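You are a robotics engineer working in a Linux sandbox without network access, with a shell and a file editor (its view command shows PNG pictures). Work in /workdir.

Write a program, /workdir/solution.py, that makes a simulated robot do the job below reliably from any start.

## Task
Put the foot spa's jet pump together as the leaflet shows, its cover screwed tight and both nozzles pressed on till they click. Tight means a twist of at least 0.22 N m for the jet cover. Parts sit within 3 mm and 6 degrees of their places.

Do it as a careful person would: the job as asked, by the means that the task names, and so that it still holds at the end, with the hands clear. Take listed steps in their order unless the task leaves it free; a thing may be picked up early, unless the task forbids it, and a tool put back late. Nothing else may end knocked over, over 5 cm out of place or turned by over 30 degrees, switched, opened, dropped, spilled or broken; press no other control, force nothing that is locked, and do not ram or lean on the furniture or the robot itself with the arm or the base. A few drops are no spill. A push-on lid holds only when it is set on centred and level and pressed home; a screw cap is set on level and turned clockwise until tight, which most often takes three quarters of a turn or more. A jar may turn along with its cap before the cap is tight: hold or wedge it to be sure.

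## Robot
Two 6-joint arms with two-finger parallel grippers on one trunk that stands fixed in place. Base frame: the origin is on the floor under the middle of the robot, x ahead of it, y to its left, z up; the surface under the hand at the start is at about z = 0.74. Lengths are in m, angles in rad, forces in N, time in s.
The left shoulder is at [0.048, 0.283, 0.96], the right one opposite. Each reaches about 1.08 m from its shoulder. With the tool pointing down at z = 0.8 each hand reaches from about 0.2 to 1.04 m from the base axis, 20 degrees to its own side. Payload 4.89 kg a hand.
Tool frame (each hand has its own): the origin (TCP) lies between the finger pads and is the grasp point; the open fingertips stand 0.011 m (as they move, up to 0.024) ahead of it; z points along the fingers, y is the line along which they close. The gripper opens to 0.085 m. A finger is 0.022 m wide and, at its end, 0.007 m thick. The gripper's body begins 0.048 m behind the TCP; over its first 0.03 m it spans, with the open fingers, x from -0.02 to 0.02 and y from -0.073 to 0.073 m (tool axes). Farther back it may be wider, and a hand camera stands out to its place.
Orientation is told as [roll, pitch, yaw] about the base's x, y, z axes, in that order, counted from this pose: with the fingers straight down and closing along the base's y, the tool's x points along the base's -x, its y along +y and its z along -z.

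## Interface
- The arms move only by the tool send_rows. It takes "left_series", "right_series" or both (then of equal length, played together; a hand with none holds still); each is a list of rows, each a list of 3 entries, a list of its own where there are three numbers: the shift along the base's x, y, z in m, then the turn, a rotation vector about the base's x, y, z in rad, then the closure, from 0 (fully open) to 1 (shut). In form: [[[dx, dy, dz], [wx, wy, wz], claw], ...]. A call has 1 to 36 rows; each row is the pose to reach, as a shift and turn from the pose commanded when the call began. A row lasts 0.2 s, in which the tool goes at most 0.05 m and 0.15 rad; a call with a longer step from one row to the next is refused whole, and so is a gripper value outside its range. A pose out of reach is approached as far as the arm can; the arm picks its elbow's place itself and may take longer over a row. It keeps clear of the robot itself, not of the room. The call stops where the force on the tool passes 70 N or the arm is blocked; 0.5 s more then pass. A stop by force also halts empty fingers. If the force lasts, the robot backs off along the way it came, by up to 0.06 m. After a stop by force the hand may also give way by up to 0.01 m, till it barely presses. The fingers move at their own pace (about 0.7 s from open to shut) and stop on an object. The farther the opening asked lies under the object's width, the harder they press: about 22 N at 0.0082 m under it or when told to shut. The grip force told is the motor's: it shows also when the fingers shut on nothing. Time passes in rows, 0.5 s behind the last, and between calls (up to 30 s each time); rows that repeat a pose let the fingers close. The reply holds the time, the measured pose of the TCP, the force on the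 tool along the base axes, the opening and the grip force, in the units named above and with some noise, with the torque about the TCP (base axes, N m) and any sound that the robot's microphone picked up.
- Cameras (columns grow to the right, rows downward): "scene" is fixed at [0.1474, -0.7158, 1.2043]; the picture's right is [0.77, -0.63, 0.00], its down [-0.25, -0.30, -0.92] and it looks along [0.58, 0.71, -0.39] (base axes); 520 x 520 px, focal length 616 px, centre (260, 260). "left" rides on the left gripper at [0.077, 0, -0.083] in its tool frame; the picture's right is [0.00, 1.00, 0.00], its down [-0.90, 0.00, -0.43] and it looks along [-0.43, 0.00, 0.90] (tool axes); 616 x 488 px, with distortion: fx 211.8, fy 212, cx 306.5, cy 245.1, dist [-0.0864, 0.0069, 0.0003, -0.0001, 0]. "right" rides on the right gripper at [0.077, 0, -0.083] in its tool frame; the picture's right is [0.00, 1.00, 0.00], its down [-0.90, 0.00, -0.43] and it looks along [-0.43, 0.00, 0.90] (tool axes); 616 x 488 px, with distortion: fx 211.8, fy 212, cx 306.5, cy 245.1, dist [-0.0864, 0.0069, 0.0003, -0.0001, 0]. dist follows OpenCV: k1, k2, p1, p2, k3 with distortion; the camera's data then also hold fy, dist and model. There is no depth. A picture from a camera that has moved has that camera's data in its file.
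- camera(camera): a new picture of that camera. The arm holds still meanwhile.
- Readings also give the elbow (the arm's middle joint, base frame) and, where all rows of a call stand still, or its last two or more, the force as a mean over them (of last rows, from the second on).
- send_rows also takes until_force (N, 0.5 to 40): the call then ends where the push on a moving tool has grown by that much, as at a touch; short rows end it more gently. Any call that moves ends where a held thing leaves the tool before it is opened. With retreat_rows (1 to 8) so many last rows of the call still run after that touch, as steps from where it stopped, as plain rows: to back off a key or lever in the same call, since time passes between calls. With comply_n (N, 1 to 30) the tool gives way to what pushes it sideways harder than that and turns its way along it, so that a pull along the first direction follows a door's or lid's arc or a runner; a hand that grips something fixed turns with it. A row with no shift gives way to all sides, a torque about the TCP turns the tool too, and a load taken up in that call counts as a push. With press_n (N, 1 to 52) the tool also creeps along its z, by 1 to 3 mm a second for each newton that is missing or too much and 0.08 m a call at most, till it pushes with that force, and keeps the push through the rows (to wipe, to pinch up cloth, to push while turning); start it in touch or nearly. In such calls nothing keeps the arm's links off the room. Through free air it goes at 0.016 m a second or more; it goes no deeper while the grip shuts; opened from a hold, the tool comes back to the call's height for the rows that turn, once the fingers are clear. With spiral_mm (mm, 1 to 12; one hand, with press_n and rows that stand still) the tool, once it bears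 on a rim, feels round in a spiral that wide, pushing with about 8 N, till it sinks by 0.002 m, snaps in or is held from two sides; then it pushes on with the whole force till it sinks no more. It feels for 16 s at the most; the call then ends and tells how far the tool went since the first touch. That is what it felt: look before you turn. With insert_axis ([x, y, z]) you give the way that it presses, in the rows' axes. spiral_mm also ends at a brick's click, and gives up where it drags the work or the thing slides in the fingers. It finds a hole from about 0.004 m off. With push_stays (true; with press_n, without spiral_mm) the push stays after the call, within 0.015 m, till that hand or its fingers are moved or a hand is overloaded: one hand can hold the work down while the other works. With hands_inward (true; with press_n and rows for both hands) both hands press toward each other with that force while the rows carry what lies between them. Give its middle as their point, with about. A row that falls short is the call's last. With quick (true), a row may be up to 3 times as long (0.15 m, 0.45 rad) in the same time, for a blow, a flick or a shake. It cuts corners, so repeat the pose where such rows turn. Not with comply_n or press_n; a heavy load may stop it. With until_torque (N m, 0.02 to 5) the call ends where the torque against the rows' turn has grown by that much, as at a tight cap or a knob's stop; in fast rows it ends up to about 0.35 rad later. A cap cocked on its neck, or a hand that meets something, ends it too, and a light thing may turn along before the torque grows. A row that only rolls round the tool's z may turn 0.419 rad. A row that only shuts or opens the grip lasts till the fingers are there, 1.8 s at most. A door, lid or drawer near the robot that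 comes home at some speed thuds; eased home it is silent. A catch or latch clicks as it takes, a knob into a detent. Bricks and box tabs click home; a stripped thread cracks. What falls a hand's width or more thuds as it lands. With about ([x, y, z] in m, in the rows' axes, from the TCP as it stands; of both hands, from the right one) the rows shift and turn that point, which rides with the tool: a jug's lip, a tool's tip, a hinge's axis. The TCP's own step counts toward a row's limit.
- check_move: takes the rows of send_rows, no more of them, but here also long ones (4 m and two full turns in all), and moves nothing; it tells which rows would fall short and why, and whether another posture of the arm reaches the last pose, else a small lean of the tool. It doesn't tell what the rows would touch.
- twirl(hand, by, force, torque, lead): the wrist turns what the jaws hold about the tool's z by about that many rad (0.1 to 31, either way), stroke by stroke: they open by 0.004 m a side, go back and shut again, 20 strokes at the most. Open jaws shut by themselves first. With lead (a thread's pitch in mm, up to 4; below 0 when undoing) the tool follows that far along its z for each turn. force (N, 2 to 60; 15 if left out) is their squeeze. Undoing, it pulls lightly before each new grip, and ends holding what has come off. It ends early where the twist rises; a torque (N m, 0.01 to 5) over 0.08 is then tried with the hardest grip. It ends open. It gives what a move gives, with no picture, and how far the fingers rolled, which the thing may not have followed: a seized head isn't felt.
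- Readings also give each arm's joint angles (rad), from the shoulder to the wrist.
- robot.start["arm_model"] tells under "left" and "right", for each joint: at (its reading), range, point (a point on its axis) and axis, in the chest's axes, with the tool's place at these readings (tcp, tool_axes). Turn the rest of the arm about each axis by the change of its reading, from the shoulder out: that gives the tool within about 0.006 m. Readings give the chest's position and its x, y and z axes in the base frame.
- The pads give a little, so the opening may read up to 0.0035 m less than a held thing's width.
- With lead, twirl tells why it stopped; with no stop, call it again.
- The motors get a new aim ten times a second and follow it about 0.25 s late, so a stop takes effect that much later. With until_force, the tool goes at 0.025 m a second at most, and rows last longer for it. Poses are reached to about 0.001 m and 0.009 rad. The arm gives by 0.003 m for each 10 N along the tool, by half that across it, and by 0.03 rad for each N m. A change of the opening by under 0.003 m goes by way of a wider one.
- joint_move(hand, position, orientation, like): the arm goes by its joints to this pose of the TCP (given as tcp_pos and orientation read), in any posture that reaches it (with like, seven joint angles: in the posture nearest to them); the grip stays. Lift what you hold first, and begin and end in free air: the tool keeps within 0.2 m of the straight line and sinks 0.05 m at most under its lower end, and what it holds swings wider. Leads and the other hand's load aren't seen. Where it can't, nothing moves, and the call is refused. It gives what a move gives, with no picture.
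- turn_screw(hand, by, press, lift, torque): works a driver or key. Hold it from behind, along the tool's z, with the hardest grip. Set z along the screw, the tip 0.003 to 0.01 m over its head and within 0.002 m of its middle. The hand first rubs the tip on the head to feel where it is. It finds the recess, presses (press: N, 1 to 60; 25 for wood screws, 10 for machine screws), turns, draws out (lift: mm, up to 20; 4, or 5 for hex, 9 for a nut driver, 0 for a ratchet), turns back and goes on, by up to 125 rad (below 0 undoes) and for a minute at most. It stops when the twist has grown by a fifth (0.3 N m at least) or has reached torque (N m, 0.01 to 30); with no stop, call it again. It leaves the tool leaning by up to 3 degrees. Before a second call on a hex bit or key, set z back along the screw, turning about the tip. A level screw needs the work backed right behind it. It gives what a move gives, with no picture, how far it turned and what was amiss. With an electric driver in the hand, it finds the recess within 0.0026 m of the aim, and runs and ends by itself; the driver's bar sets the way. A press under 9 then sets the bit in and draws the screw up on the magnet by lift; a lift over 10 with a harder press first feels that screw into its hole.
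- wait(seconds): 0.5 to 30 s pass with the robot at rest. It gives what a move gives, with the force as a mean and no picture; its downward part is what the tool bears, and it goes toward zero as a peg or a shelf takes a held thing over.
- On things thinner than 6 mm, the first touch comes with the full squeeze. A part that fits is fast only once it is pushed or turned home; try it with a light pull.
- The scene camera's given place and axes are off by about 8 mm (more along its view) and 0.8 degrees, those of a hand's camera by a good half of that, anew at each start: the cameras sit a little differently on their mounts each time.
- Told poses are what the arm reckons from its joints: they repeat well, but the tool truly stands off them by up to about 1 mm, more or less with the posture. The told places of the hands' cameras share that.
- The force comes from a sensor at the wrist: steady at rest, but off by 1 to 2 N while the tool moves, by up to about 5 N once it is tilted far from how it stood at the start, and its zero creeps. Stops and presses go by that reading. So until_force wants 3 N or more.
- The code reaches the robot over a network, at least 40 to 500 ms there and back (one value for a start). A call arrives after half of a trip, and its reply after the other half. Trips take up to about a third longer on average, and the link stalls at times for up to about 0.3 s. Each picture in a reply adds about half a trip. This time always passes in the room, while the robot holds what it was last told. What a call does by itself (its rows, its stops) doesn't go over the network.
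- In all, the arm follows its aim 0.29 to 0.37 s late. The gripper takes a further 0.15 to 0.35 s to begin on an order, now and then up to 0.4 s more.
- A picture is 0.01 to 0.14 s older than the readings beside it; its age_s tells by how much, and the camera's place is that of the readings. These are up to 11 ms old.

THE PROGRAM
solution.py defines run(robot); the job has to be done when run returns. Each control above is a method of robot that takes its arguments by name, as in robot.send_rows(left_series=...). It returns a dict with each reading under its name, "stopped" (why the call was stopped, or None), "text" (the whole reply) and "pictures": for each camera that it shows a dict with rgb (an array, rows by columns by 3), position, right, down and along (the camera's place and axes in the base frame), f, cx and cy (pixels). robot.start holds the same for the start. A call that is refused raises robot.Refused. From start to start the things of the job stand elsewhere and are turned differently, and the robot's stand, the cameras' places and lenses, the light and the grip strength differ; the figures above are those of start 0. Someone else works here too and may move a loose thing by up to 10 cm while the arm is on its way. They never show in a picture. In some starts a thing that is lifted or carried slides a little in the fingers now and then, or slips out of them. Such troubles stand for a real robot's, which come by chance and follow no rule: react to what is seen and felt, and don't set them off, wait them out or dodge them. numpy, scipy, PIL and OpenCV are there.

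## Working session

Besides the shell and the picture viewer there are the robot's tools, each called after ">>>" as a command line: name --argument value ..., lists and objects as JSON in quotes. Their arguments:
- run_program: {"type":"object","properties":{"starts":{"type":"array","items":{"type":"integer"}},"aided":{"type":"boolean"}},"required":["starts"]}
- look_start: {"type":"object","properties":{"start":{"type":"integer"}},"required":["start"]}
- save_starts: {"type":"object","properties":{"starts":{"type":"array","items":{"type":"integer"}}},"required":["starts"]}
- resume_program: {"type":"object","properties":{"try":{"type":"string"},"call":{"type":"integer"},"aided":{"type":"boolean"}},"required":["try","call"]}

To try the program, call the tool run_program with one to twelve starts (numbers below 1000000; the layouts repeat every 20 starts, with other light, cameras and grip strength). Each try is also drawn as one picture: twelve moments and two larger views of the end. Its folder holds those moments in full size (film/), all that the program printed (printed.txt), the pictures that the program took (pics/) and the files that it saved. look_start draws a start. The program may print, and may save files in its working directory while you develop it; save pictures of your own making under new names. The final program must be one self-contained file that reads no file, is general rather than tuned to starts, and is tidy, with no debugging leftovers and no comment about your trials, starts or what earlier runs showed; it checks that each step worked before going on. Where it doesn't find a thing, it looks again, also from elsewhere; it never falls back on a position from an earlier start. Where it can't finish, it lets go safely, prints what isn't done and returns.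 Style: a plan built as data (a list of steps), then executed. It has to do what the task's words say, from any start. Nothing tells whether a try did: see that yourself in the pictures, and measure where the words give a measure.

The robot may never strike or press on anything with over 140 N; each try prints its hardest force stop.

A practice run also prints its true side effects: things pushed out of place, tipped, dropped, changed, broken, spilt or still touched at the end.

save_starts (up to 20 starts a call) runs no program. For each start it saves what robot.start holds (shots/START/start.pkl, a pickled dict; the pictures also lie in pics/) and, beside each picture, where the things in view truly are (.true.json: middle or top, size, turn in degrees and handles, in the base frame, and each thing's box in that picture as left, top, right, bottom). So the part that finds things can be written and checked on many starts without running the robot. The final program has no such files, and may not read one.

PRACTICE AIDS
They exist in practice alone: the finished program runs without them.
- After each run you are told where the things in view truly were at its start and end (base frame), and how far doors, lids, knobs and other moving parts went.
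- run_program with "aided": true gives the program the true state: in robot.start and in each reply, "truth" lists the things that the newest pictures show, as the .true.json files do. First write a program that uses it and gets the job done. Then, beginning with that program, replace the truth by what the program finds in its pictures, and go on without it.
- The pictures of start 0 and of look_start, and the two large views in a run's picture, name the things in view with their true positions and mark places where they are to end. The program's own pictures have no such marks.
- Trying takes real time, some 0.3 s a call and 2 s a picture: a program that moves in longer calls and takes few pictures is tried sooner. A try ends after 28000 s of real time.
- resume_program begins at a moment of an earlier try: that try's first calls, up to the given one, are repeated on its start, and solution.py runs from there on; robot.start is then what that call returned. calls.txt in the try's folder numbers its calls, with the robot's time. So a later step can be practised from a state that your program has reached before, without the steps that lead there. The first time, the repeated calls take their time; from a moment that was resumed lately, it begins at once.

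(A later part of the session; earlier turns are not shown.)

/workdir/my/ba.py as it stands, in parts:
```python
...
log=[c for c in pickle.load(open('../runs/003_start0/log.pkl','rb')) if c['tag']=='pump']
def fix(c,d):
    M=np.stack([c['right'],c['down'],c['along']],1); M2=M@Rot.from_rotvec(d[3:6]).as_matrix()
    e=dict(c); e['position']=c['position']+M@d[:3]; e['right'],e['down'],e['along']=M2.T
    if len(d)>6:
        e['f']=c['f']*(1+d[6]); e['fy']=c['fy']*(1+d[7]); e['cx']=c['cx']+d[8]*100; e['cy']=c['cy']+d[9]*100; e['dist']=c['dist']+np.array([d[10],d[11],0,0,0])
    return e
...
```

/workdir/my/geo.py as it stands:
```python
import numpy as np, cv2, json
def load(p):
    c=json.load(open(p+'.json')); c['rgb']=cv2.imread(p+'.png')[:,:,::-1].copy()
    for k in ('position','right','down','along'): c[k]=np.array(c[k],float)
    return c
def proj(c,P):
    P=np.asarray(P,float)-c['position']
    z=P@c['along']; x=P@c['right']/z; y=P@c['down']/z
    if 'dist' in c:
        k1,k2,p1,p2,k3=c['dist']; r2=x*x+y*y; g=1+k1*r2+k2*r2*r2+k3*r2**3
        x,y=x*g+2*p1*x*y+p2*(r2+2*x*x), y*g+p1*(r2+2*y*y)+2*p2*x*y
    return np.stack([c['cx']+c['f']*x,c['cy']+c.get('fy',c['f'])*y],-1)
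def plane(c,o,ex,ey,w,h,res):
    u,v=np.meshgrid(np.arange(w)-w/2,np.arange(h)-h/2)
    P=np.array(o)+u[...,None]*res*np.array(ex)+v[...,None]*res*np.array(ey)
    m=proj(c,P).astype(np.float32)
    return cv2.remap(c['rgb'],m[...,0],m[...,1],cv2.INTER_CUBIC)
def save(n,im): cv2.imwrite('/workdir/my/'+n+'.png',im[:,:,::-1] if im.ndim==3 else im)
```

```bash
cd /workdir; cat > my/base.py <<'E'
import numpy as np, cv2, pickle
from scipy.spatial.transform import Rotation as Rot
Z=[0,0,0]
class Arm:
    def __init__(s, robot, side):
        s.robot, s.side = robot, side
        s.claw = float(np.clip(1-robot.start[side+'_finger_gap']/0.085,0,1))
        if robot.start[side+'_finger_force']>3: s.claw=1.0
        s.read(robot.start); s.sync()
    def sync(s): s.aim=s.pos.copy(); s.arot=s.rot
    def read(s, r):
        s.r = r
        k = s.side
        s.pos = np.array(r[k+'_tcp_pos']); s.rot = Rot.from_euler('xyz', r[k+'_orientation'])
        s.gap = r[k+'_finger_gap']; s.force = np.array(r[k+'_wrist_force'])
        return r
    def rows(s, rows, **kw):
        rows = [[list(map(float,a)), list(map(float,b)), float(c)] for a,b,c in rows]
        r = s.read(s.robot.send_rows(**{s.side+'_series': rows}, **kw))
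        s.claw = rows[-1][2]; d=np.array(rows[-1][0])
        if r['stopped'] and 'until_force' in kw: s.aim=s.aim+d*((s.pos-s.aim)@d)/(d@d)
        elif r['stopped'] or 'press_n' in kw or 'comply_n' in kw: s.sync()
        else: s.aim=s.aim+d; s.arot=Rot.from_rotvec(rows[-1][1])*s.arot
        return r
    def go(s, pos, rpy=None, claw=None, step=0.04, hold=0, **kw):
        rot = s.arot if rpy is None else Rot.from_euler('xyz', rpy)
        claw = s.claw if claw is None else claw
        d = np.array(pos)-s.aim; w = (rot*s.arot.inv()).as_rotvec()
        n = int(max(1, np.ceil(np.linalg.norm(d)/step), np.ceil(np.linalg.norm(w)/0.14)))
        n = min(n,36-hold)
        return s.rows([[d*min(1,(i+1)/n), w*min(1,(i+1)/n), claw] for i in range(n+hold)], **kw)
    def grip(s, gap):
        c = float(np.clip(1-gap/0.085,0,1))
        return s.rows([[[0,0,0],[0,0,0],c]])
    def jm(s,p,rpy):
        s.read(s.robot.joint_move(hand=s.side,position=list(map(float,p)),orientation=list(map(float,rpy)),like=s.r[s.side+'_joint angles']))
        s.aim=np.array(p); s.arot=Rot.from_euler('xyz',rpy)
STD=('t:','left_','right_','chest','left joints','right joints')
def truth(A,name):
    return [t for t in A.robot.camera(camera=A.side)['truth'] if name in t['name']]
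def show(A,tag,name=None):
    r=A.r
    extra=[l for l in r['text'].split('\n') if not l.startswith(STD) and l!=r['stopped']]
    print(tag,r['t'],np.round(A.pos,4).tolist(),r[A.side+'_orientation'],'F',A.force.tolist(),'M',r[A.side+'_moment'],'gap',A.gap,r[A.side+'_finger_force'],(r['stopped'] or '')[:70],extra or '',
       *[(t['centre'],t['foot_top_z'],t['yaw'],t['tilt']) for t in (truth(A,name) if name else [])])
E
cat my/base.py > solution.py; cat >> solution.py <<'E'
def run(robot):
    L=Arm(robot,'left'); R=Arm(robot,'right')
    X,Y=0.7566,0.0097
    R.go([0.5,-0.45,1.05])
    def pick(A,name,tipz,gap,yaw=0):
        o=[0,0,yaw]
        for z in (0.92,0.83,0.82):
            c=truth(A,name)[0]['centre']; A.go([c[0],c[1],z],o,claw=1-gap/0.085)
        A.go([c[0],c[1],tipz+0.024],o,step=0.01); A.grip(0); show(A,'grip',name)
        A.go([c[0],c[1],0.92],o); A.go([X,Y,0.92],o); show(A,'over',name)
    pick(L,'shaft',0.770,0.03)
    L.go([X,Y,0.861]); L.go([X,Y,0.84],step=0.001,until_force=4); show(L,'down','shaft'); L.grip(0.016); L.go([X,Y,0.92])
    L.jm([X-.05,Y+.1,0.92],Z); show(L,'jm')
    pick(L,'bush',0.742,0.04)
    L.go([X,Y,0.867]); L.go([X,Y,0.852],step=0.001,until_force=4); show(L,'down','bush'); L.go([X,Y,0.83],step=0.002,until_force=4); show(L,'down','bush'); L.grip(0.026); show(L,'open'); L.go([X,Y,0.92]); show(L,'up','bush')
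    pick(L,'impeller',0.756,0.04)
    L.go([X,Y,0.881]); L.go([X,Y,0.868],step=0.001,until_force=4); show(L,'down','impeller'); L.go([X,Y,0.85],step=0.002,until_force=4); show(L,'down','impeller'); L.grip(0.028); show(L,'open'); L.go([X,Y,0.92]); show(L,'up','impeller')
    pick(L,'screen',0.746,0.04)
    L.go([X,Y,0.882]); L.go([X,Y,0.865],step=0.001,until_force=4); show(L,'down','screen'); L.grip(0.028); show(L,'open'); L.go([X,Y,0.92]); show(L,'up','screen')
    L.go([0.5,0.45,1.05]); R.go([0.6,-0.4,0.95])
    pick(R,'cover',0.757,0.06,yaw=0.52)
    R.go([X,Y,0.895]); R.go([X,Y,0.87],step=0.001,until_force=5); show(R,'down','cover')
    R.read(robot.twirl(hand='right',by=12,force=30,torque=0.3,lead=3)); R.sync(); show(R,'twirl','cover'); print([k for k in R.r if not k.startswith(STD)])
    R.go([X,Y,0.92]); show(R,'up','cover')
E
```

```text
(no output)
```

>>> run_program --starts '[0]' --aided true

```text
start 0: the program ran to its end; ended at 187 s after 98 calls; force stops 0; side effects: none; picture: runs/006_start0/film.png
truly, at the start (base frame, m): ceramic shaft middle [0.705, 0.116, 0.765], turned -80.0 degrees; thrust bush middle [0.683, 0.189, 0.744], turned 89.0 degrees; impeller middle [0.812, 0.211, 0.751], turned 168.0 degrees; hair screen middle [0.897, 0.035, 0.748], turned -107.0 degrees; jet cover middle [0.674, -0.395, 0.754], turned -150.0 degrees; jet nozzle middle [0.813, -0.164, 0.749], turned -127.0 degrees; jet nozzle middle [0.756, -0.108, 0.749], turned -92.0 degrees; drying block middle [0.705, 0.116, 0.749], turned -80.0 degrees
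truly, at the end (base frame, m): impeller middle [0.757, 0.01, 0.829], turned 167.0 degrees; hair screen middle [0.897, 0.035, 0.748], turned -107.0 degrees; jet cover middle [0.757, 0.01, 0.853], turned 33.0 degrees; jet nozzle middle [0.813, -0.164, 0.749], turned -127.0 degrees; jet nozzle middle [0.756, -0.108, 0.749], turned -92.0 degrees; drying block middle [0.705, 0.116, 0.749], turned -80.0 degrees; leaflet middle [1.076, 0.006, 0.873], turned -91.0 degrees
.0] F [-0.2, -0.1, 0.0] M [0.01, -0.04, 0.01] gap 0.0175 21.9   ([0.757, 0.01, 0.839], [0.828, 0.85], 167.0, 0)
down 76.8 [0.7571, 0.0098, 0.8578] [-0.002, 0.0, 0.0] F [0.0, -0.3, 0.9] M [0.02, -0.07, 0.02] gap 0.0175 22.2 stopped in row 9 (left hand): the force on the tool changed by as much  ([0.757, 0.01, 0.829], [0.818, 0.84], 167.0, 0)
open 79.4 [0.7571, 0.0098, 0.8578] [-0.003, 0.0, 0.0] F [-0.1, 0.0, 0.3] M [0.01, -0.02, 0.01] gap 0.0275 0.1  
up 80.8 [0.7571, 0.0097, 0.9204] [-0.003, -0.002, 0.0] F [0.0, 0.1, 0.1] M [-0.02, -0.03, -0.01] gap 0.0275 0.1   ([0.757, 0.01, 0.829], [0.818, 0.84], 167.0, 0)
grip 90.9 [0.8742, 0.0315, 0.7696] [-0.004, 0.0, 0.0] F [0.2, 0.1, 0.4] M [0.0, 0.01, 0.02] gap 0.0 17.4   ([0.897, 0.035, 0.748], [0.74, 0.757], -107.0, 0)
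over 95.2 [0.7332, 0.0061, 0.9193] [-0.003, -0.004, 0.0] F [-0.1, -0.2, 0.2] M [0.05, -0.02, 0.0] gap 0.0 18.2   ([0.897, 0.035, 0.748], [0.74, 0.757], -107.0, 0)
down 101.4 [0.734, 0.006, 0.8651] [-0.003, 0.0, 0.0] F [-0.1, 0.0, 0.0] M [0.03, -0.03, 0.01] gap 0.0 18.0   ([0.897, 0.035, 0.748], [0.74, 0.757], -107.0, 0)
open 103.6 [0.7345, 0.0067, 0.865] [-0.002, -0.002, 0.002] F [1.8, 2.2, 0.1] M [0.05, -0.06, 0.01] gap 0.0275 0.0  
up 105.0 [0.7338, 0.0059, 0.919] [-0.003, 0.0, 0.0] F [-0.2, 0.2, -0.3] M [-0.02, -0.04, -0.02] gap 0.028 0.2   ([0.897, 0.035, 0.748], [0.74, 0.757], -107.0, 0)
grip 120.9 [0.6741, -0.3949, 0.7814] [-0.004, -0.002, 0.518] F [-0.1, 0.2, -0.1] M [-0.03, -0.01, 0.0] gap 0.04 21.9   ([0.674, -0.395, 0.754], [0.74, 0.768], -150.0, 0)
over 127.1 [0.7565, 0.01, 0.9201] [-0.002, -0.002, 0.52] F [-0.5, 0.0, -1.5] M [0.0, -0.07, 0.0] gap 0.04 21.8   ([0.756, 0.01, 0.893], [0.879, 0.907], -150.0, 0)
down 132.9 [0.757, 0.0098, 0.8856] [-0.003, -0.002, 0.518] F [-0.7, 0.1, 0.1] M [-0.13, -0.1, 0.0] gap 0.04 21.0 stopped in row 12 (right hand): the force on the tool changed by as mu  ([0.757, 0.01, 0.858], [0.844, 0.872], -150.0, 0)
twirl 184.6 [0.757, 0.0096, 0.8815] [0.003, -0.005, 0.368] F [-0.3, 0.2, -0.2] M [-0.03, -0.04, -0.01] gap 0.0595 0.1 the twist at the wrist rose to the torque asked for ['fingers rolled: 9.093', 'strokes: 6', 'stopped: the twist at the wrist rose to the torque asked for'] ([0.757, 0.01, 0.853], [0.839, 0.867], 33.0, 0)
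['stopped', 'text', 't', 'fingers rolled', 'strokes', 'truth', 'pictures']
up 186.9 [0.7569, 0.0099, 0.9195] [0.003, -0.007, 0.368] F [0.0, -0.1, -0.6] M [0.02, 0.0, -0.01] gap 0.0 17.4   ([0.757, 0.01, 0.853], [0.839, 0.867], 33.0, 0)
```

```bash
cd /workdir; head -n 14 runs/006_start0/printed.txt
```

```text
grip 11.5 [0.7049, 0.1166, 0.7942] [-0.003, -0.002, 0.0] F [0.0, -0.5, 0.2] M [0.09, -0.02, 0.01] gap 0.008 21.6   ([0.705, 0.116, 0.765], [0.746, 0.784], -80.0, 0)
over 15.4 [0.7559, 0.0105, 0.9204] [-0.002, 0.0, 0.0] F [0.0, -0.5, -0.1] M [0.08, -0.01, 0.0] gap 0.008 21.8   ([0.757, 0.01, 0.891], [0.872, 0.91], -80.0, 0)
down 21.7 [0.7568, 0.0099, 0.847] [-0.003, -0.002, 0.0] F [-0.4, 0.0, 1.1] M [0.02, -0.03, 0.0] gap 0.008 21.5 stopped in row 19 (left hand): the force on the tool changed by as muc  ([0.757, 0.01, 0.818], [0.799, 0.837], -80.0, 0)
jm 26.9 [0.7063, 0.1101, 0.9198] [-0.003, -0.002, 0.0] F [0.0, -0.6, 0.0] M [0.1, -0.01, -0.01] gap 0.016 0.1  
grip 36.4 [0.6832, 0.1891, 0.766] [-0.003, 0.0, 0.0] F [0.0, -0.1, 0.4] M [0.02, -0.01, 0.0] gap 0.02 22.1   ([0.683, 0.189, 0.745], [0.74, 0.749], 89.0, 0)
over 40.5 [0.7561, 0.0095, 0.9202] [-0.002, 0.0, 0.0] F [-0.4, 0.0, -0.2] M [0.0, -0.06, 0.0] gap 0.02 21.5   ([0.756, 0.009, 0.898], [0.894, 0.903], 89.0, 0)
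down 46.5 [0.7565, 0.0102, 0.8524] [-0.003, 0.0, 0.0] F [0.0, -0.3, 0.4] M [0.07, 0.0, 0.0] gap 0.02 21.6   ([0.757, 0.01, 0.831], [0.826, 0.835], 89.0, 0)
down 50.2 [0.7567, 0.01, 0.835] [-0.003, 0.0, 0.0] F [0.1, 0.0, 1.0] M [0.01, -0.02, -0.01] gap 0.02 21.8 stopped in row 12 (left hand): the force on the tool changed by as muc  ([0.757, 0.01, 0.814], [0.809, 0.818], 89.0, 0)
open 52.4 [0.7568, 0.01, 0.835] [-0.003, 0.0, 0.0] F [-0.1, -0.4, 0.3] M [0.06, -0.01, -0.01] gap 0.026 0.1  
up 53.9 [0.7566, 0.0101, 0.92] [-0.003, -0.002, 0.0] F [-0.1, 0.1, 0.1] M [-0.02, -0.03, -0.02] gap 0.026 0.0   ([0.757, 0.01, 0.813], [0.809, 0.818], 89.0, 0)
grip 64.0 [0.8118, 0.211, 0.7801] [-0.002, 0.0, 0.0] F [-0.2, -0.3, 1.0] M [0.06, -0.03, 0.0] gap 0.0175 21.4   ([0.812, 0.211, 0.751], [0.74, 0.762], 167.0, 0)
over 68.3 [0.7569, 0.0097, 0.92] [-0.002, 0.0, 0.0] F [-0.1, 0.0, -1.0] M [-0.01, -0.02, -0.01] gap 0.0175 22.6   ([0.757, 0.01, 0.891], [0.88, 0.902], 167.0, 0)
down 73.8 [0.757, 0.0099, 0.8677] [-0.003, 0.0, 0.0] F [-0.2, -0.1, 0.0] M [0.01, -0.04, 0.01] gap 0.0175 21.9   ([0.757, 0.01, 0.839], [0.828, 0.85], 167.0, 0)
down 76.8 [0.7571, 0.0098, 0.8578] [-0.002, 0.0, 0.0] F [0.0, -0.3, 0.9] M [0.02, -0.07, 0.02] gap 0.0175 22.2 stopped in row 9 (left hand): the force on the tool changed by as much  ([0.757, 0.01, 0.829], [0.818, 0.84], 167.0, 0)
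```

```bash
cd /workdir/my; cat > ba3.py <<'E'
from ba import *
np.set_printoptions(precision=4,suppress=True,linewidth=160)
cal=pickle.load(open('cal0.pkl','rb'))
full=pickle.load(open('../runs/003_start0/log.pkl','rb'))
up=np.array([0,0.431,-0.9024,0,0,0])
cal['left']=cal['left']+up*(0.847-0.8567); cal['right']=cal['right']+up*(0.847-0.839)
print(cal); pickle.dump(cal,open('cal0b.pkl','wb'))
def top(n,xy,z,size,ks=(0,1,2,3)):
    pc=[fix(c,cal[c['side']]) for c in full if c['tag']==n]
    ims=[plane(pc[k],[*xy,z],[0,-1,0],[-1,0,0],440,440,size/440) for k in ks]
    out=[]
    for im in ims:
        im=(255*(im/255)**.7).astype(np.uint8)
        for k in range(-12,13):
            p=int(round(220+k*0.005/size*440)); l=8 if k%2==0 else 3
            cv2.line(im,(p,220-l),(p,220+l),(255,255,0)); cv2.line(im,(220-l,p),(220+l,p),(255,255,0))
        out.append(im)
    return np.hstack(out)
save('a',np.vstack([np.hstack([top('jet cover',[.674,-.395],0.768,.11,(2,3)),top('jet cover',[.674,-.395],0.762,.11,(2,3))]),
 np.hstack([top('thrust bush',[.683,.189],0.749,.04,(2,3)),top('jet nozzle',[.813,-.164],0.758,.04,(2,3))]),
 np.hstack([top('impeller',[.737,.234],0.762,.07,(1,3)),top('hair screen',[.897,.035],0.757,.09,(2,3))])]))
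E
python3 ba3.py
```

```text
{'left': array([ 0.007 , -0.0006,  0.0012,  0.0037,  0.0064,  0.0008]), 'right': array([-0.0014, -0.0002, -0.0051,  0.0017, -0.005 , -0.0025])}
```

View /workdir/my/a.png

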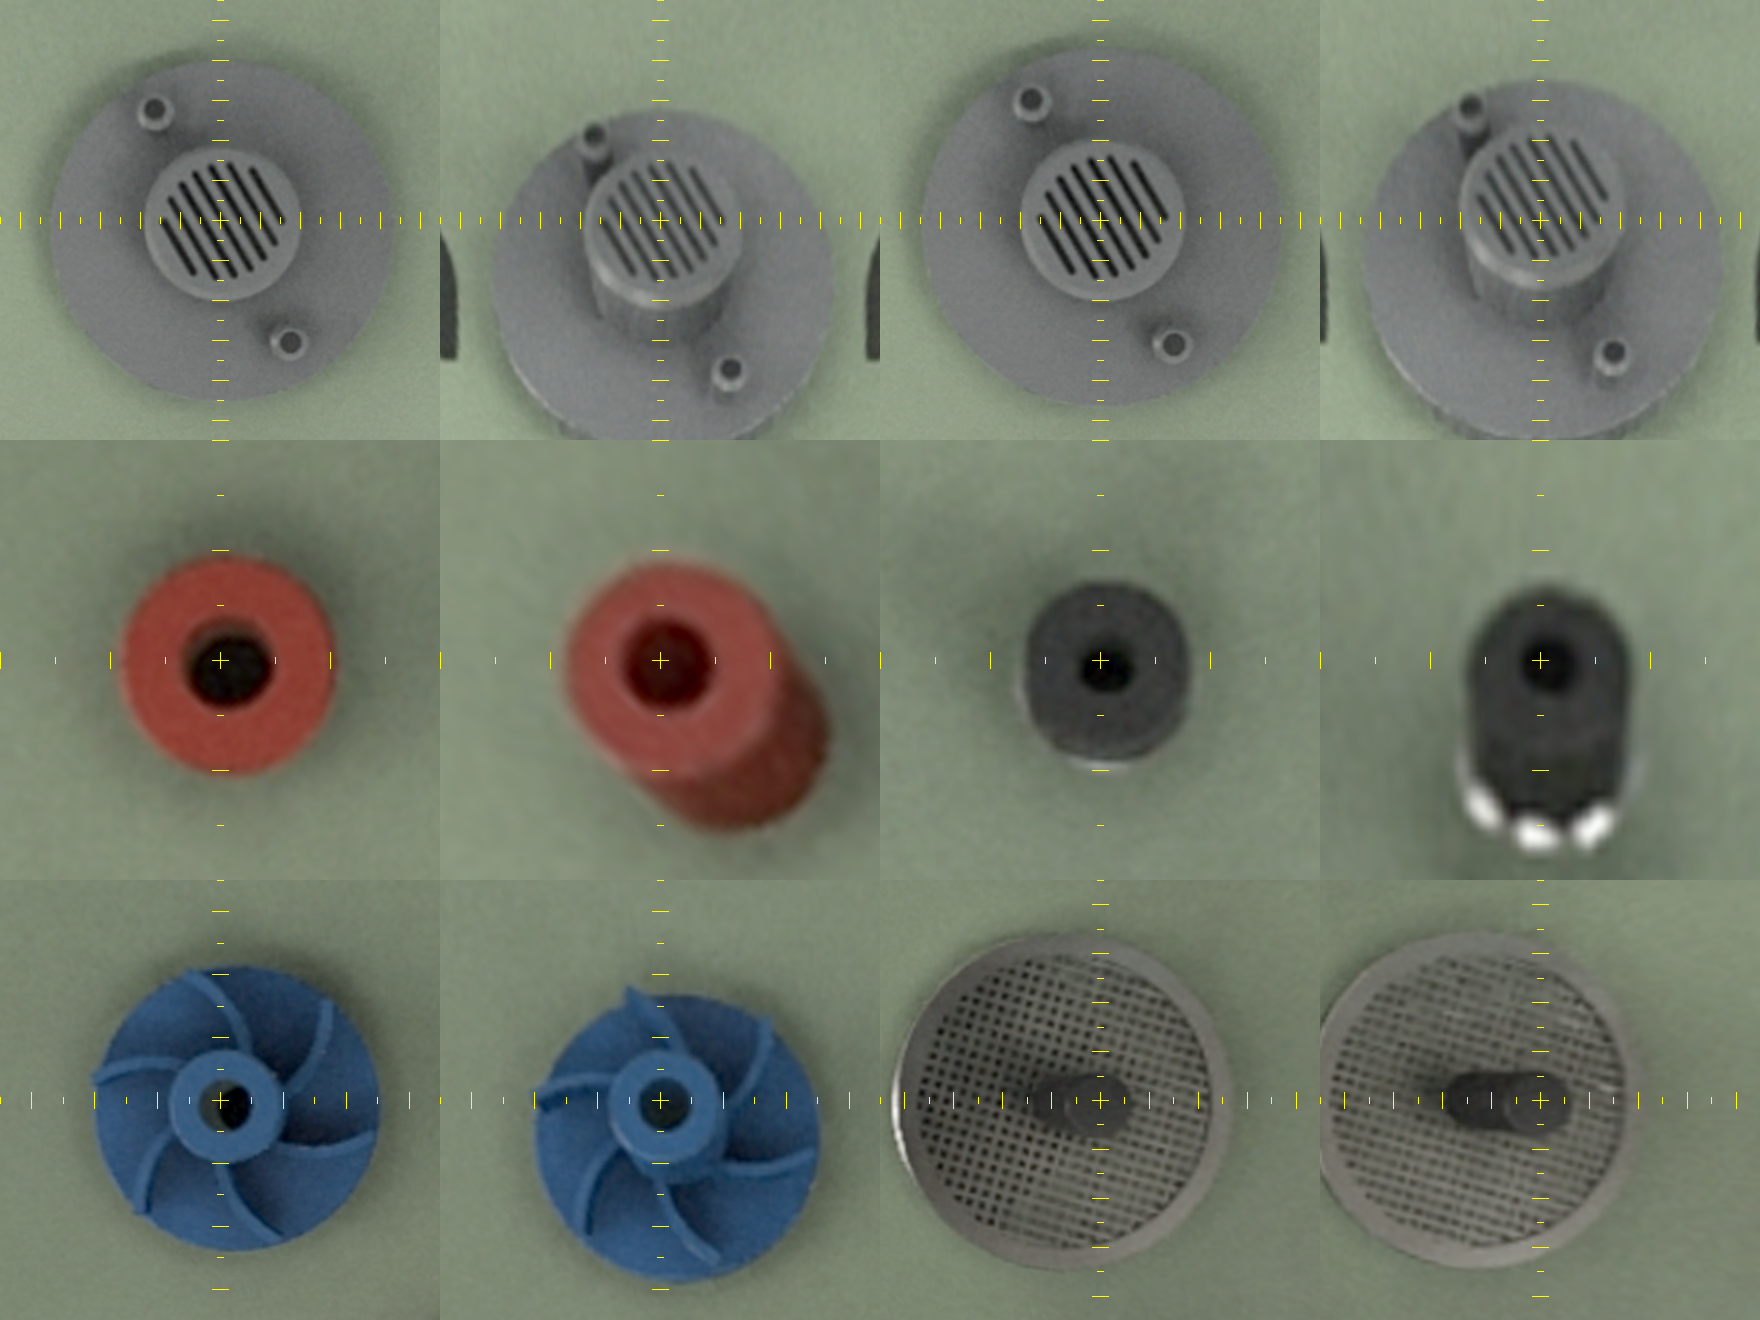

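```bash
cd /workdir; tail -n 8 runs/006_start0/calls.txt; cat my/base.py > solution.py; cat >> solution.py <<'E'
def run(robot):
    L=Arm(robot,'left'); R=Arm(robot,'right')
    X,Y=0.7566,0.0097
    R.jm([X,Y-0.05,0.93],[0,0,0.576]); show(R,'jm')
    R.go([X+0.03,Y,0.90],[0,0,0]); R.grip(.05); robot.camera(camera='right')
    def pick(A,name,tipz,gap,yaw=0,k=0):
        o=[0,0,yaw]
        for z in (0.93,0.83,0.82):
            c=truth(A,name)[k]['centre']; A.go([c[0],c[1],z],o,claw=1-gap/0.085)
        A.go([c[0],c[1],tipz+0.024],o,step=0.01); A.grip(0); show(A,'grip',name)
        A.go([c[0],c[1],0.92],o)
    for k,sg,tz in ((0,1,0.7505),(1,-1,0.744)):
        pick(R,'nozzle',tz,0.035,yaw=1.2*k,k=k)
        x,y=X+sg*0.035*np.cos(.576),Y+sg*0.035*np.sin(.576)
        R.go([x,y,0.92],[0,0,.576]); z=0.865+tz-0.74+0.024
        R.go([x,y,z]); show(R,'over','nozzle')
        R.go([x,y,z-0.016],step=0.001,until_force=4); show(R,'down','nozzle')
        for i in range(7):
            R.go(R.aim-[0,0,0.001]); show(R,'push')
        R.grip(0.03); R.go([x,y,0.93]); show(R,'up','nozzle')
E
```

```text
91 127.4 s camera
92 129.6 s send_rows
93 132.9 s send_rows
94 133.2 s camera
95 184.6 s twirl
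96 184.9 s camera
97 186.9 s send_rows
98 187.2 s camera
```

>>> resume_program --try "006_start0" --call 97 --aided true

```text
start 0: the program ran to its end; ended at 255 s after 54 calls; force stops 0; side effects: none; picture: runs/007_start0/film.png
truly, at the start (base frame, m): ceramic shaft middle [0.705, 0.116, 0.765], turned -80.0 degrees; thrust bush middle [0.683, 0.189, 0.744], turned 89.0 degrees; impeller middle [0.812, 0.211, 0.751], turned 168.0 degrees; hair screen middle [0.897, 0.035, 0.748], turned -107.0 degrees; jet cover middle [0.674, -0.395, 0.754], turned -150.0 degrees; jet nozzle middle [0.813, -0.164, 0.749], turned -127.0 degrees; jet nozzle middle [0.756, -0.108, 0.749], turned -92.0 degrees; drying block middle [0.705, 0.116, 0.749], turned -80.0 degrees
truly, at the end (base frame, m): thrust bush middle [0.757, 0.01, 0.813], turned 89.0 degrees; impeller middle [0.757, 0.01, 0.829], turned 167.0 degrees; hair screen middle [0.897, 0.035, 0.748], turned -107.0 degrees; jet cover middle [0.757, 0.01, 0.853], turned 33.0 degrees; jet nozzle middle [0.787, 0.029, 0.864], turned -93.0 degrees; jet nozzle middle [0.727, -0.01, 0.865], turned -129.0 degrees; drying block middle [0.705, 0.116, 0.749], turned -80.0 degrees; leaflet middle [1.076, 0.006, 0.873], turned -91.0 degrees
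ap 0.0152 21.9  
push 216.3 [0.7861, 0.0287, 0.8907] [-0.001, -0.002, 0.574] F [-0.8, 0.0, 5.5] M [-0.03, -0.07, 0.0] gap 0.0152 21.2  
push 217.4 [0.7861, 0.0287, 0.8904] [-0.001, -0.002, 0.574] F [-0.8, -0.1, 7.0] M [-0.05, -0.02, -0.01] gap 0.0152 21.6  
push 218.6 [0.7861, 0.0287, 0.8903] [-0.001, -0.002, 0.574] F [-0.9, -0.4, 7.9] M [-0.01, -0.03, -0.01] gap 0.0152 21.9  
push 219.7 [0.7862, 0.0287, 0.8895] [-0.003, -0.002, 0.574] F [-1.4, -0.5, 9.3] M [-0.03, -0.03, 0.0] gap 0.0152 21.6  
up 223.2 [0.786, 0.0287, 0.9299] [-0.001, -0.002, 0.574] F [-0.6, 0.1, -0.5] M [-0.02, -0.09, -0.02] gap 0.0305 0.0   ([0.787, 0.029, 0.864], [0.854, 0.874], -93.0, 4) ([0.756, -0.108, 0.749], [0.74, 0.758], -92.0, 0)
grip 233.7 [0.7564, -0.108, 0.7686] [0.002, 0.002, 1.197] F [-0.4, 0.9, 0.4] M [-0.13, -0.06, 0.01] gap 0.0175 21.5   ([0.787, 0.029, 0.864], [0.854, 0.874], -93.0, 4) ([0.756, -0.108, 0.749], [0.74, 0.758], -93.0, 0)
over 239.0 [0.7272, -0.0093, 0.8934] [-0.002, 0.002, 0.573] F [-0.6, 0.8, -0.5] M [-0.11, -0.08, 0.02] gap 0.0175 21.8   ([0.787, 0.029, 0.864], [0.854, 0.874], -93.0, 4) ([0.727, -0.009, 0.874], [0.865, 0.883], -128.0, 0)
down 242.5 [0.7273, -0.01, 0.8858] [-0.002, 0.002, 0.573] F [-0.3, -0.3, 1.0] M [-0.05, -0.09, 0.01] gap 0.0175 21.8 stopped in row 11 (right hand): the force on the tool changed by as mu  ([0.787, 0.029, 0.864], [0.854, 0.874], -93.0, 4) ([0.727, -0.01, 0.867], [0.857, 0.876], -129.0, 2)
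push 244.1 [0.7274, -0.0099, 0.8858] [-0.002, 0.005, 0.573] F [-3.5, -2.8, 2.1] M [-0.07, -0.02, 0.0] gap 0.0175 21.8  
push 245.2 [0.7273, -0.0099, 0.8858] [-0.002, 0.002, 0.573] F [-1.5, -0.6, 4.2] M [-0.08, -0.04, 0.0] gap 0.0175 21.4  
push 246.4 [0.7275, -0.0098, 0.8854] [-0.002, 0.005, 0.572] F [-3.4, -2.5, 5.2] M [-0.14, 0.03, 0.01] gap 0.0175 21.7  
push 247.5 [0.7275, -0.0099, 0.8853] [-0.002, 0.002, 0.573] F [-1.8, -0.7, 5.8] M [-0.09, -0.03, 0.0] gap 0.0175 21.5  
push 248.7 [0.7275, -0.0101, 0.885] [-0.002, 0.002, 0.573] F [-1.7, -0.5, 7.3] M [-0.12, -0.01, 0.0] gap 0.0175 21.2  
push 249.8 [0.7272, -0.01, 0.8844] [-0.002, 0.002, 0.573] F [-1.8, -0.7, 7.7] M [-0.1, -0.01, 0.0] gap 0.0175 21.3  
push 251.0 [0.7271, -0.01, 0.8841] [-0.002, 0.002, 0.573] F [-1.8, -0.7, 8.9] M [-0.12, 0.03, -0.01] gap 0.0175 21.8  
up 254.3 [0.7274, -0.01, 0.9304] [-0.002, 0.002, 0.573] F [0.0, 0.4, -0.6] M [-0.07, 0.01, -0.01] gap 0.0307 0.1   ([0.787, 0.029, 0.864], [0.854, 0.874], -93.0, 4) ([0.727, -0.01, 0.865], [0.855, 0.874], -129.0, 3)
```

```bash
cd /workdir; ls runs; head -n 10 runs/007*/printed.txt
```

```text
002_start0
003_start0
004_start0
005_start0
006_start0
007_start0
jm 188.3 [0.7563, -0.0406, 0.9301] [0.002, -0.004, 0.578] F [-0.1, 0.8, -0.7] M [-0.11, 0.0, -0.01] gap 0.0 17.6  
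grip 202.2 [0.8134, -0.1641, 0.7743] [0.0, 0.002, 0.0] F [-0.2, 0.3, 0.5] M [-0.04, -0.02, 0.01] gap 0.0152 21.3   ([0.813, -0.164, 0.749], [0.74, 0.758], -127.0, 0) ([0.756, -0.108, 0.749], [0.74, 0.758], -92.0, 0)
over 207.5 [0.7859, 0.029, 0.8998] [-0.001, 0.0, 0.574] F [0.3, 0.2, -0.4] M [-0.03, 0.04, 0.01] gap 0.0152 22.1   ([0.786, 0.029, 0.874], [0.865, 0.883], -94.0, 0) ([0.756, -0.108, 0.749], [0.74, 0.758], -92.0, 0)
down 211.2 [0.7864, 0.029, 0.8915] [-0.001, 0.0, 0.574] F [0.3, 0.0, 0.5] M [0.02, -0.02, 0.01] gap 0.0152 21.9 stopped in row 12 (right hand): the force on the tool changed by as mu  ([0.786, 0.029, 0.866], [0.856, 0.876], -93.0, 4) ([0.756, -0.108, 0.749], [0.74, 0.758], -92.0, 0)
push 212.8 [0.7864, 0.029, 0.8915] [-0.001, 0.0, 0.574] F [-0.3, -0.2, 1.8] M [0.02, -0.03, 0.0] gap 0.0152 22.0  
push 213.9 [0.7864, 0.029, 0.8915] [-0.001, -0.002, 0.574] F [-0.2, -0.4, 3.7] M [0.04, 0.0, 0.0] gap 0.0152 21.7  
push 215.1 [0.7864, 0.029, 0.8913] [-0.001, -0.002, 0.574] F [-0.7, -0.4, 5.4] M [0.01, -0.02, 0.0] gap 0.0152 21.9  
push 216.3 [0.7861, 0.0287, 0.8907] [-0.001, -0.002, 0.574] F [-0.8, 0.0, 5.5] M [-0.03, -0.07, 0.0] gap 0.0152 21.2  
push 217.4 [0.7861, 0.0287, 0.8904] [-0.001, -0.002, 0.574] F [-0.8, -0.1, 7.0] M [-0.05, -0.02, -0.01] gap 0.0152 21.6  
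push 218.6 [0.7861, 0.0287, 0.8903] [-0.001, -0.002, 0.574] F [-0.9, -0.4, 7.9] M [-0.01, -0.03, -0.01] gap 0.0152 21.9  
```

```bash
cd /workdir; tail -n 5 runs/007_start0/calls.txt; cat my/base.py > solution.py; cat >> solution.py <<'E'
def run(robot):
    L=Arm(robot,'left'); R=Arm(robot,'right')
    X,Y=0.7566,0.0097
    for i in range(8):
        R.go(R.aim-[0,0,0.0015]); show(R,'push')
    R.grip(0.03); R.go([R.aim[0],R.aim[1],0.93]); show(R,'up','nozzle')
    x,y=X+0.035*np.cos(.576),Y+0.035*np.sin(.576)
    R.grip(0.004); R.jm([x,y,0.92],[0,0,.576]); R.go([x,y,0.902]); R.go([x,y,0.89],step=0.001,until_force=4); show(R,'touch')
    for i in range(10):
        R.go(R.aim-[0,0,0.001]); show(R,'push')
    R.go([x,y,0.93]); show(R,'up','nozzle')
E
```

```text
147 249.8 s send_rows
148 251.0 s send_rows
149 252.9 s send_rows
150 254.3 s send_rows
151 254.6 s camera
```

>>> resume_program --try "007_start0" --call 148 --aided true

```text
start 0: the program ran to its end; ended at 285 s after 27 calls; force stops 0; side effects: none; picture: runs/008_start0/film.png
truly, at the start (base frame, m): ceramic shaft middle [0.705, 0.116, 0.765], turned -80.0 degrees; thrust bush middle [0.683, 0.189, 0.744], turned 89.0 degrees; impeller middle [0.812, 0.211, 0.751], turned 168.0 degrees; hair screen middle [0.897, 0.035, 0.748], turned -107.0 degrees; jet cover middle [0.674, -0.395, 0.754], turned -150.0 degrees; jet nozzle middle [0.813, -0.164, 0.749], turned -127.0 degrees; jet nozzle middle [0.756, -0.108, 0.749], turned -92.0 degrees; drying block middle [0.705, 0.116, 0.749], turned -80.0 degrees
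truly, at the end (base frame, m): hair screen middle [0.897, 0.035, 0.748], turned -107.0 degrees; jet cover middle [0.757, 0.01, 0.853], turned 33.0 degrees; jet nozzle middle [0.787, 0.029, 0.86], turned -93.0 degrees; jet nozzle middle [0.727, -0.01, 0.86], turned -130.0 degrees; drying block middle [0.705, 0.116, 0.749], turned -80.0 degrees; leaflet middle [1.076, 0.006, 0.873], turned -91.0 degrees
2, 0.0, 0.572] F [-1.9, -1.3, 9.2] M [-0.08, 0.11, 0.01] gap 0.0175 21.4  ['heard: snap']
push 255.7 [0.7274, -0.01, 0.8793] [-0.004, 0.002, 0.574] F [-4.1, -3.8, 12.3] M [-0.07, 0.15, 0.03] gap 0.0175 21.7  
push 256.9 [0.7272, -0.0097, 0.8786] [-0.002, 0.0, 0.574] F [-3.2, -1.6, 13.7] M [-0.15, 0.11, 0.04] gap 0.0175 22.0  
push 258.0 [0.7274, -0.0096, 0.8781] [-0.002, -0.002, 0.574] F [-3.2, -1.7, 13.5] M [-0.1, 0.12, 0.04] gap 0.0175 22.4  
push 259.2 [0.7279, -0.0095, 0.8763] [-0.002, -0.002, 0.574] F [-2.5, -0.8, 13.8] M [-0.18, 0.14, 0.04] gap 0.0175 21.3  
push 260.3 [0.7279, -0.0095, 0.8753] [-0.003, -0.002, 0.572] F [-1.7, -3.2, 14.6] M [-0.08, 0.07, 0.04] gap 0.0175 22.1  
up 263.6 [0.7273, -0.0092, 0.9245] [-0.003, -0.004, 0.572] F [-0.4, -0.6, 0.4] M [0.09, -0.06, -0.01] gap 0.0307 0.0   ([0.787, 0.029, 0.864], [0.854, 0.874], -93.0, 4) ([0.727, -0.01, 0.86], [0.851, 0.869], -130.0, 0)
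touch 271.1 [0.7865, 0.0288, 0.8977] [-0.003, -0.002, 0.572] F [-0.1, 0.1, 0.3] M [-0.06, -0.03, 0.0] gap 0.0035 0.0 stopped in row 9 (right hand): the force on the tool changed by as muc 
push 272.2 [0.7865, 0.029, 0.8977] [-0.003, -0.004, 0.572] F [-0.3, -0.1, 1.7] M [-0.03, -0.09, 0.01] gap 0.0032 0.5  
push 273.4 [0.7866, 0.0291, 0.8975] [-0.003, -0.004, 0.572] F [-0.4, -0.1, 3.4] M [0.04, -0.04, 0.01] gap 0.0025 1.1  
push 274.5 [0.7865, 0.029, 0.8975] [-0.003, -0.007, 0.572] F [1.3, 1.9, 5.7] M [0.04, -0.12, 0.01] gap 0.0025 0.5  
push 275.7 [0.7864, 0.029, 0.8974] [-0.001, -0.009, 0.572] F [1.4, 1.7, 7.4] M [0.08, -0.1, 0.01] gap 0.0025 0.4  
push 276.8 [0.7868, 0.0294, 0.8973] [-0.003, -0.007, 0.572] F [0.4, 0.7, 8.3] M [0.01, -0.07, 0.01] gap 0.0025 0.9  
push 278.0 [0.7868, 0.0293, 0.8973] [-0.003, -0.009, 0.572] F [0.8, 1.6, 9.3] M [0.03, -0.1, 0.0] gap 0.0025 0.7  
push 279.1 [0.7867, 0.0293, 0.8971] [-0.003, -0.009, 0.572] F [1.0, 1.3, 10.8] M [0.07, -0.06, 0.01] gap 0.0025 0.7  
push 280.3 [0.7868, 0.0291, 0.8943] [-0.001, -0.009, 0.572] F [1.1, 2.1, 7.9] M [0.0, -0.11, 0.01] gap 0.0025 0.5  ['heard: snap']
push 281.5 [0.7867, 0.0293, 0.8935] [-0.003, -0.009, 0.572] F [1.7, 1.9, 9.0] M [0.1, -0.11, 0.01] gap 0.0025 0.9  
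push 282.6 [0.7869, 0.0293, 0.8933] [-0.003, -0.009, 0.572] F [1.7, 2.1, 10.4] M [0.02, -0.04, 0.01] gap 0.0025 0.2  
up 284.0 [0.7858, 0.029, 0.9297] [-0.004, -0.002, 0.572] F [0.4, 0.1, -0.3] M [-0.02, 0.05, -0.01] gap 0.0035 0.1   ([0.787, 0.029, 0.86], [0.851, 0.869], -93.0, 1) ([0.727, -0.01, 0.86], [0.851, 0.869], -130.0, 0)
```

```bash
cd /workdir; head -n 6 runs/008*/printed.txt
```

```text
push 252.1 [0.7271, -0.0101, 0.8833] [-0.002, 0.0, 0.572] F [-2.3, -1.0, 10.5] M [-0.1, 0.01, 0.0] gap 0.0175 21.4  
push 253.3 [0.7273, -0.0099, 0.8807] [-0.002, 0.002, 0.572] F [-2.1, -1.3, 8.3] M [-0.08, 0.04, 0.01] gap 0.0175 21.8  
push 254.6 [0.7273, -0.0101, 0.8797] [-0.002, 0.0, 0.572] F [-1.9, -1.3, 9.2] M [-0.08, 0.11, 0.01] gap 0.0175 21.4  ['heard: snap']
push 255.7 [0.7274, -0.01, 0.8793] [-0.004, 0.002, 0.574] F [-4.1, -3.8, 12.3] M [-0.07, 0.15, 0.03] gap 0.0175 21.7  
push 256.9 [0.7272, -0.0097, 0.8786] [-0.002, 0.0, 0.574] F [-3.2, -1.6, 13.7] M [-0.15, 0.11, 0.04] gap 0.0175 22.0  
push 258.0 [0.7274, -0.0096, 0.8781] [-0.002, -0.002, 0.574] F [-3.2, -1.7, 13.5] M [-0.1, 0.12, 0.04] gap 0.0175 22.4  
```

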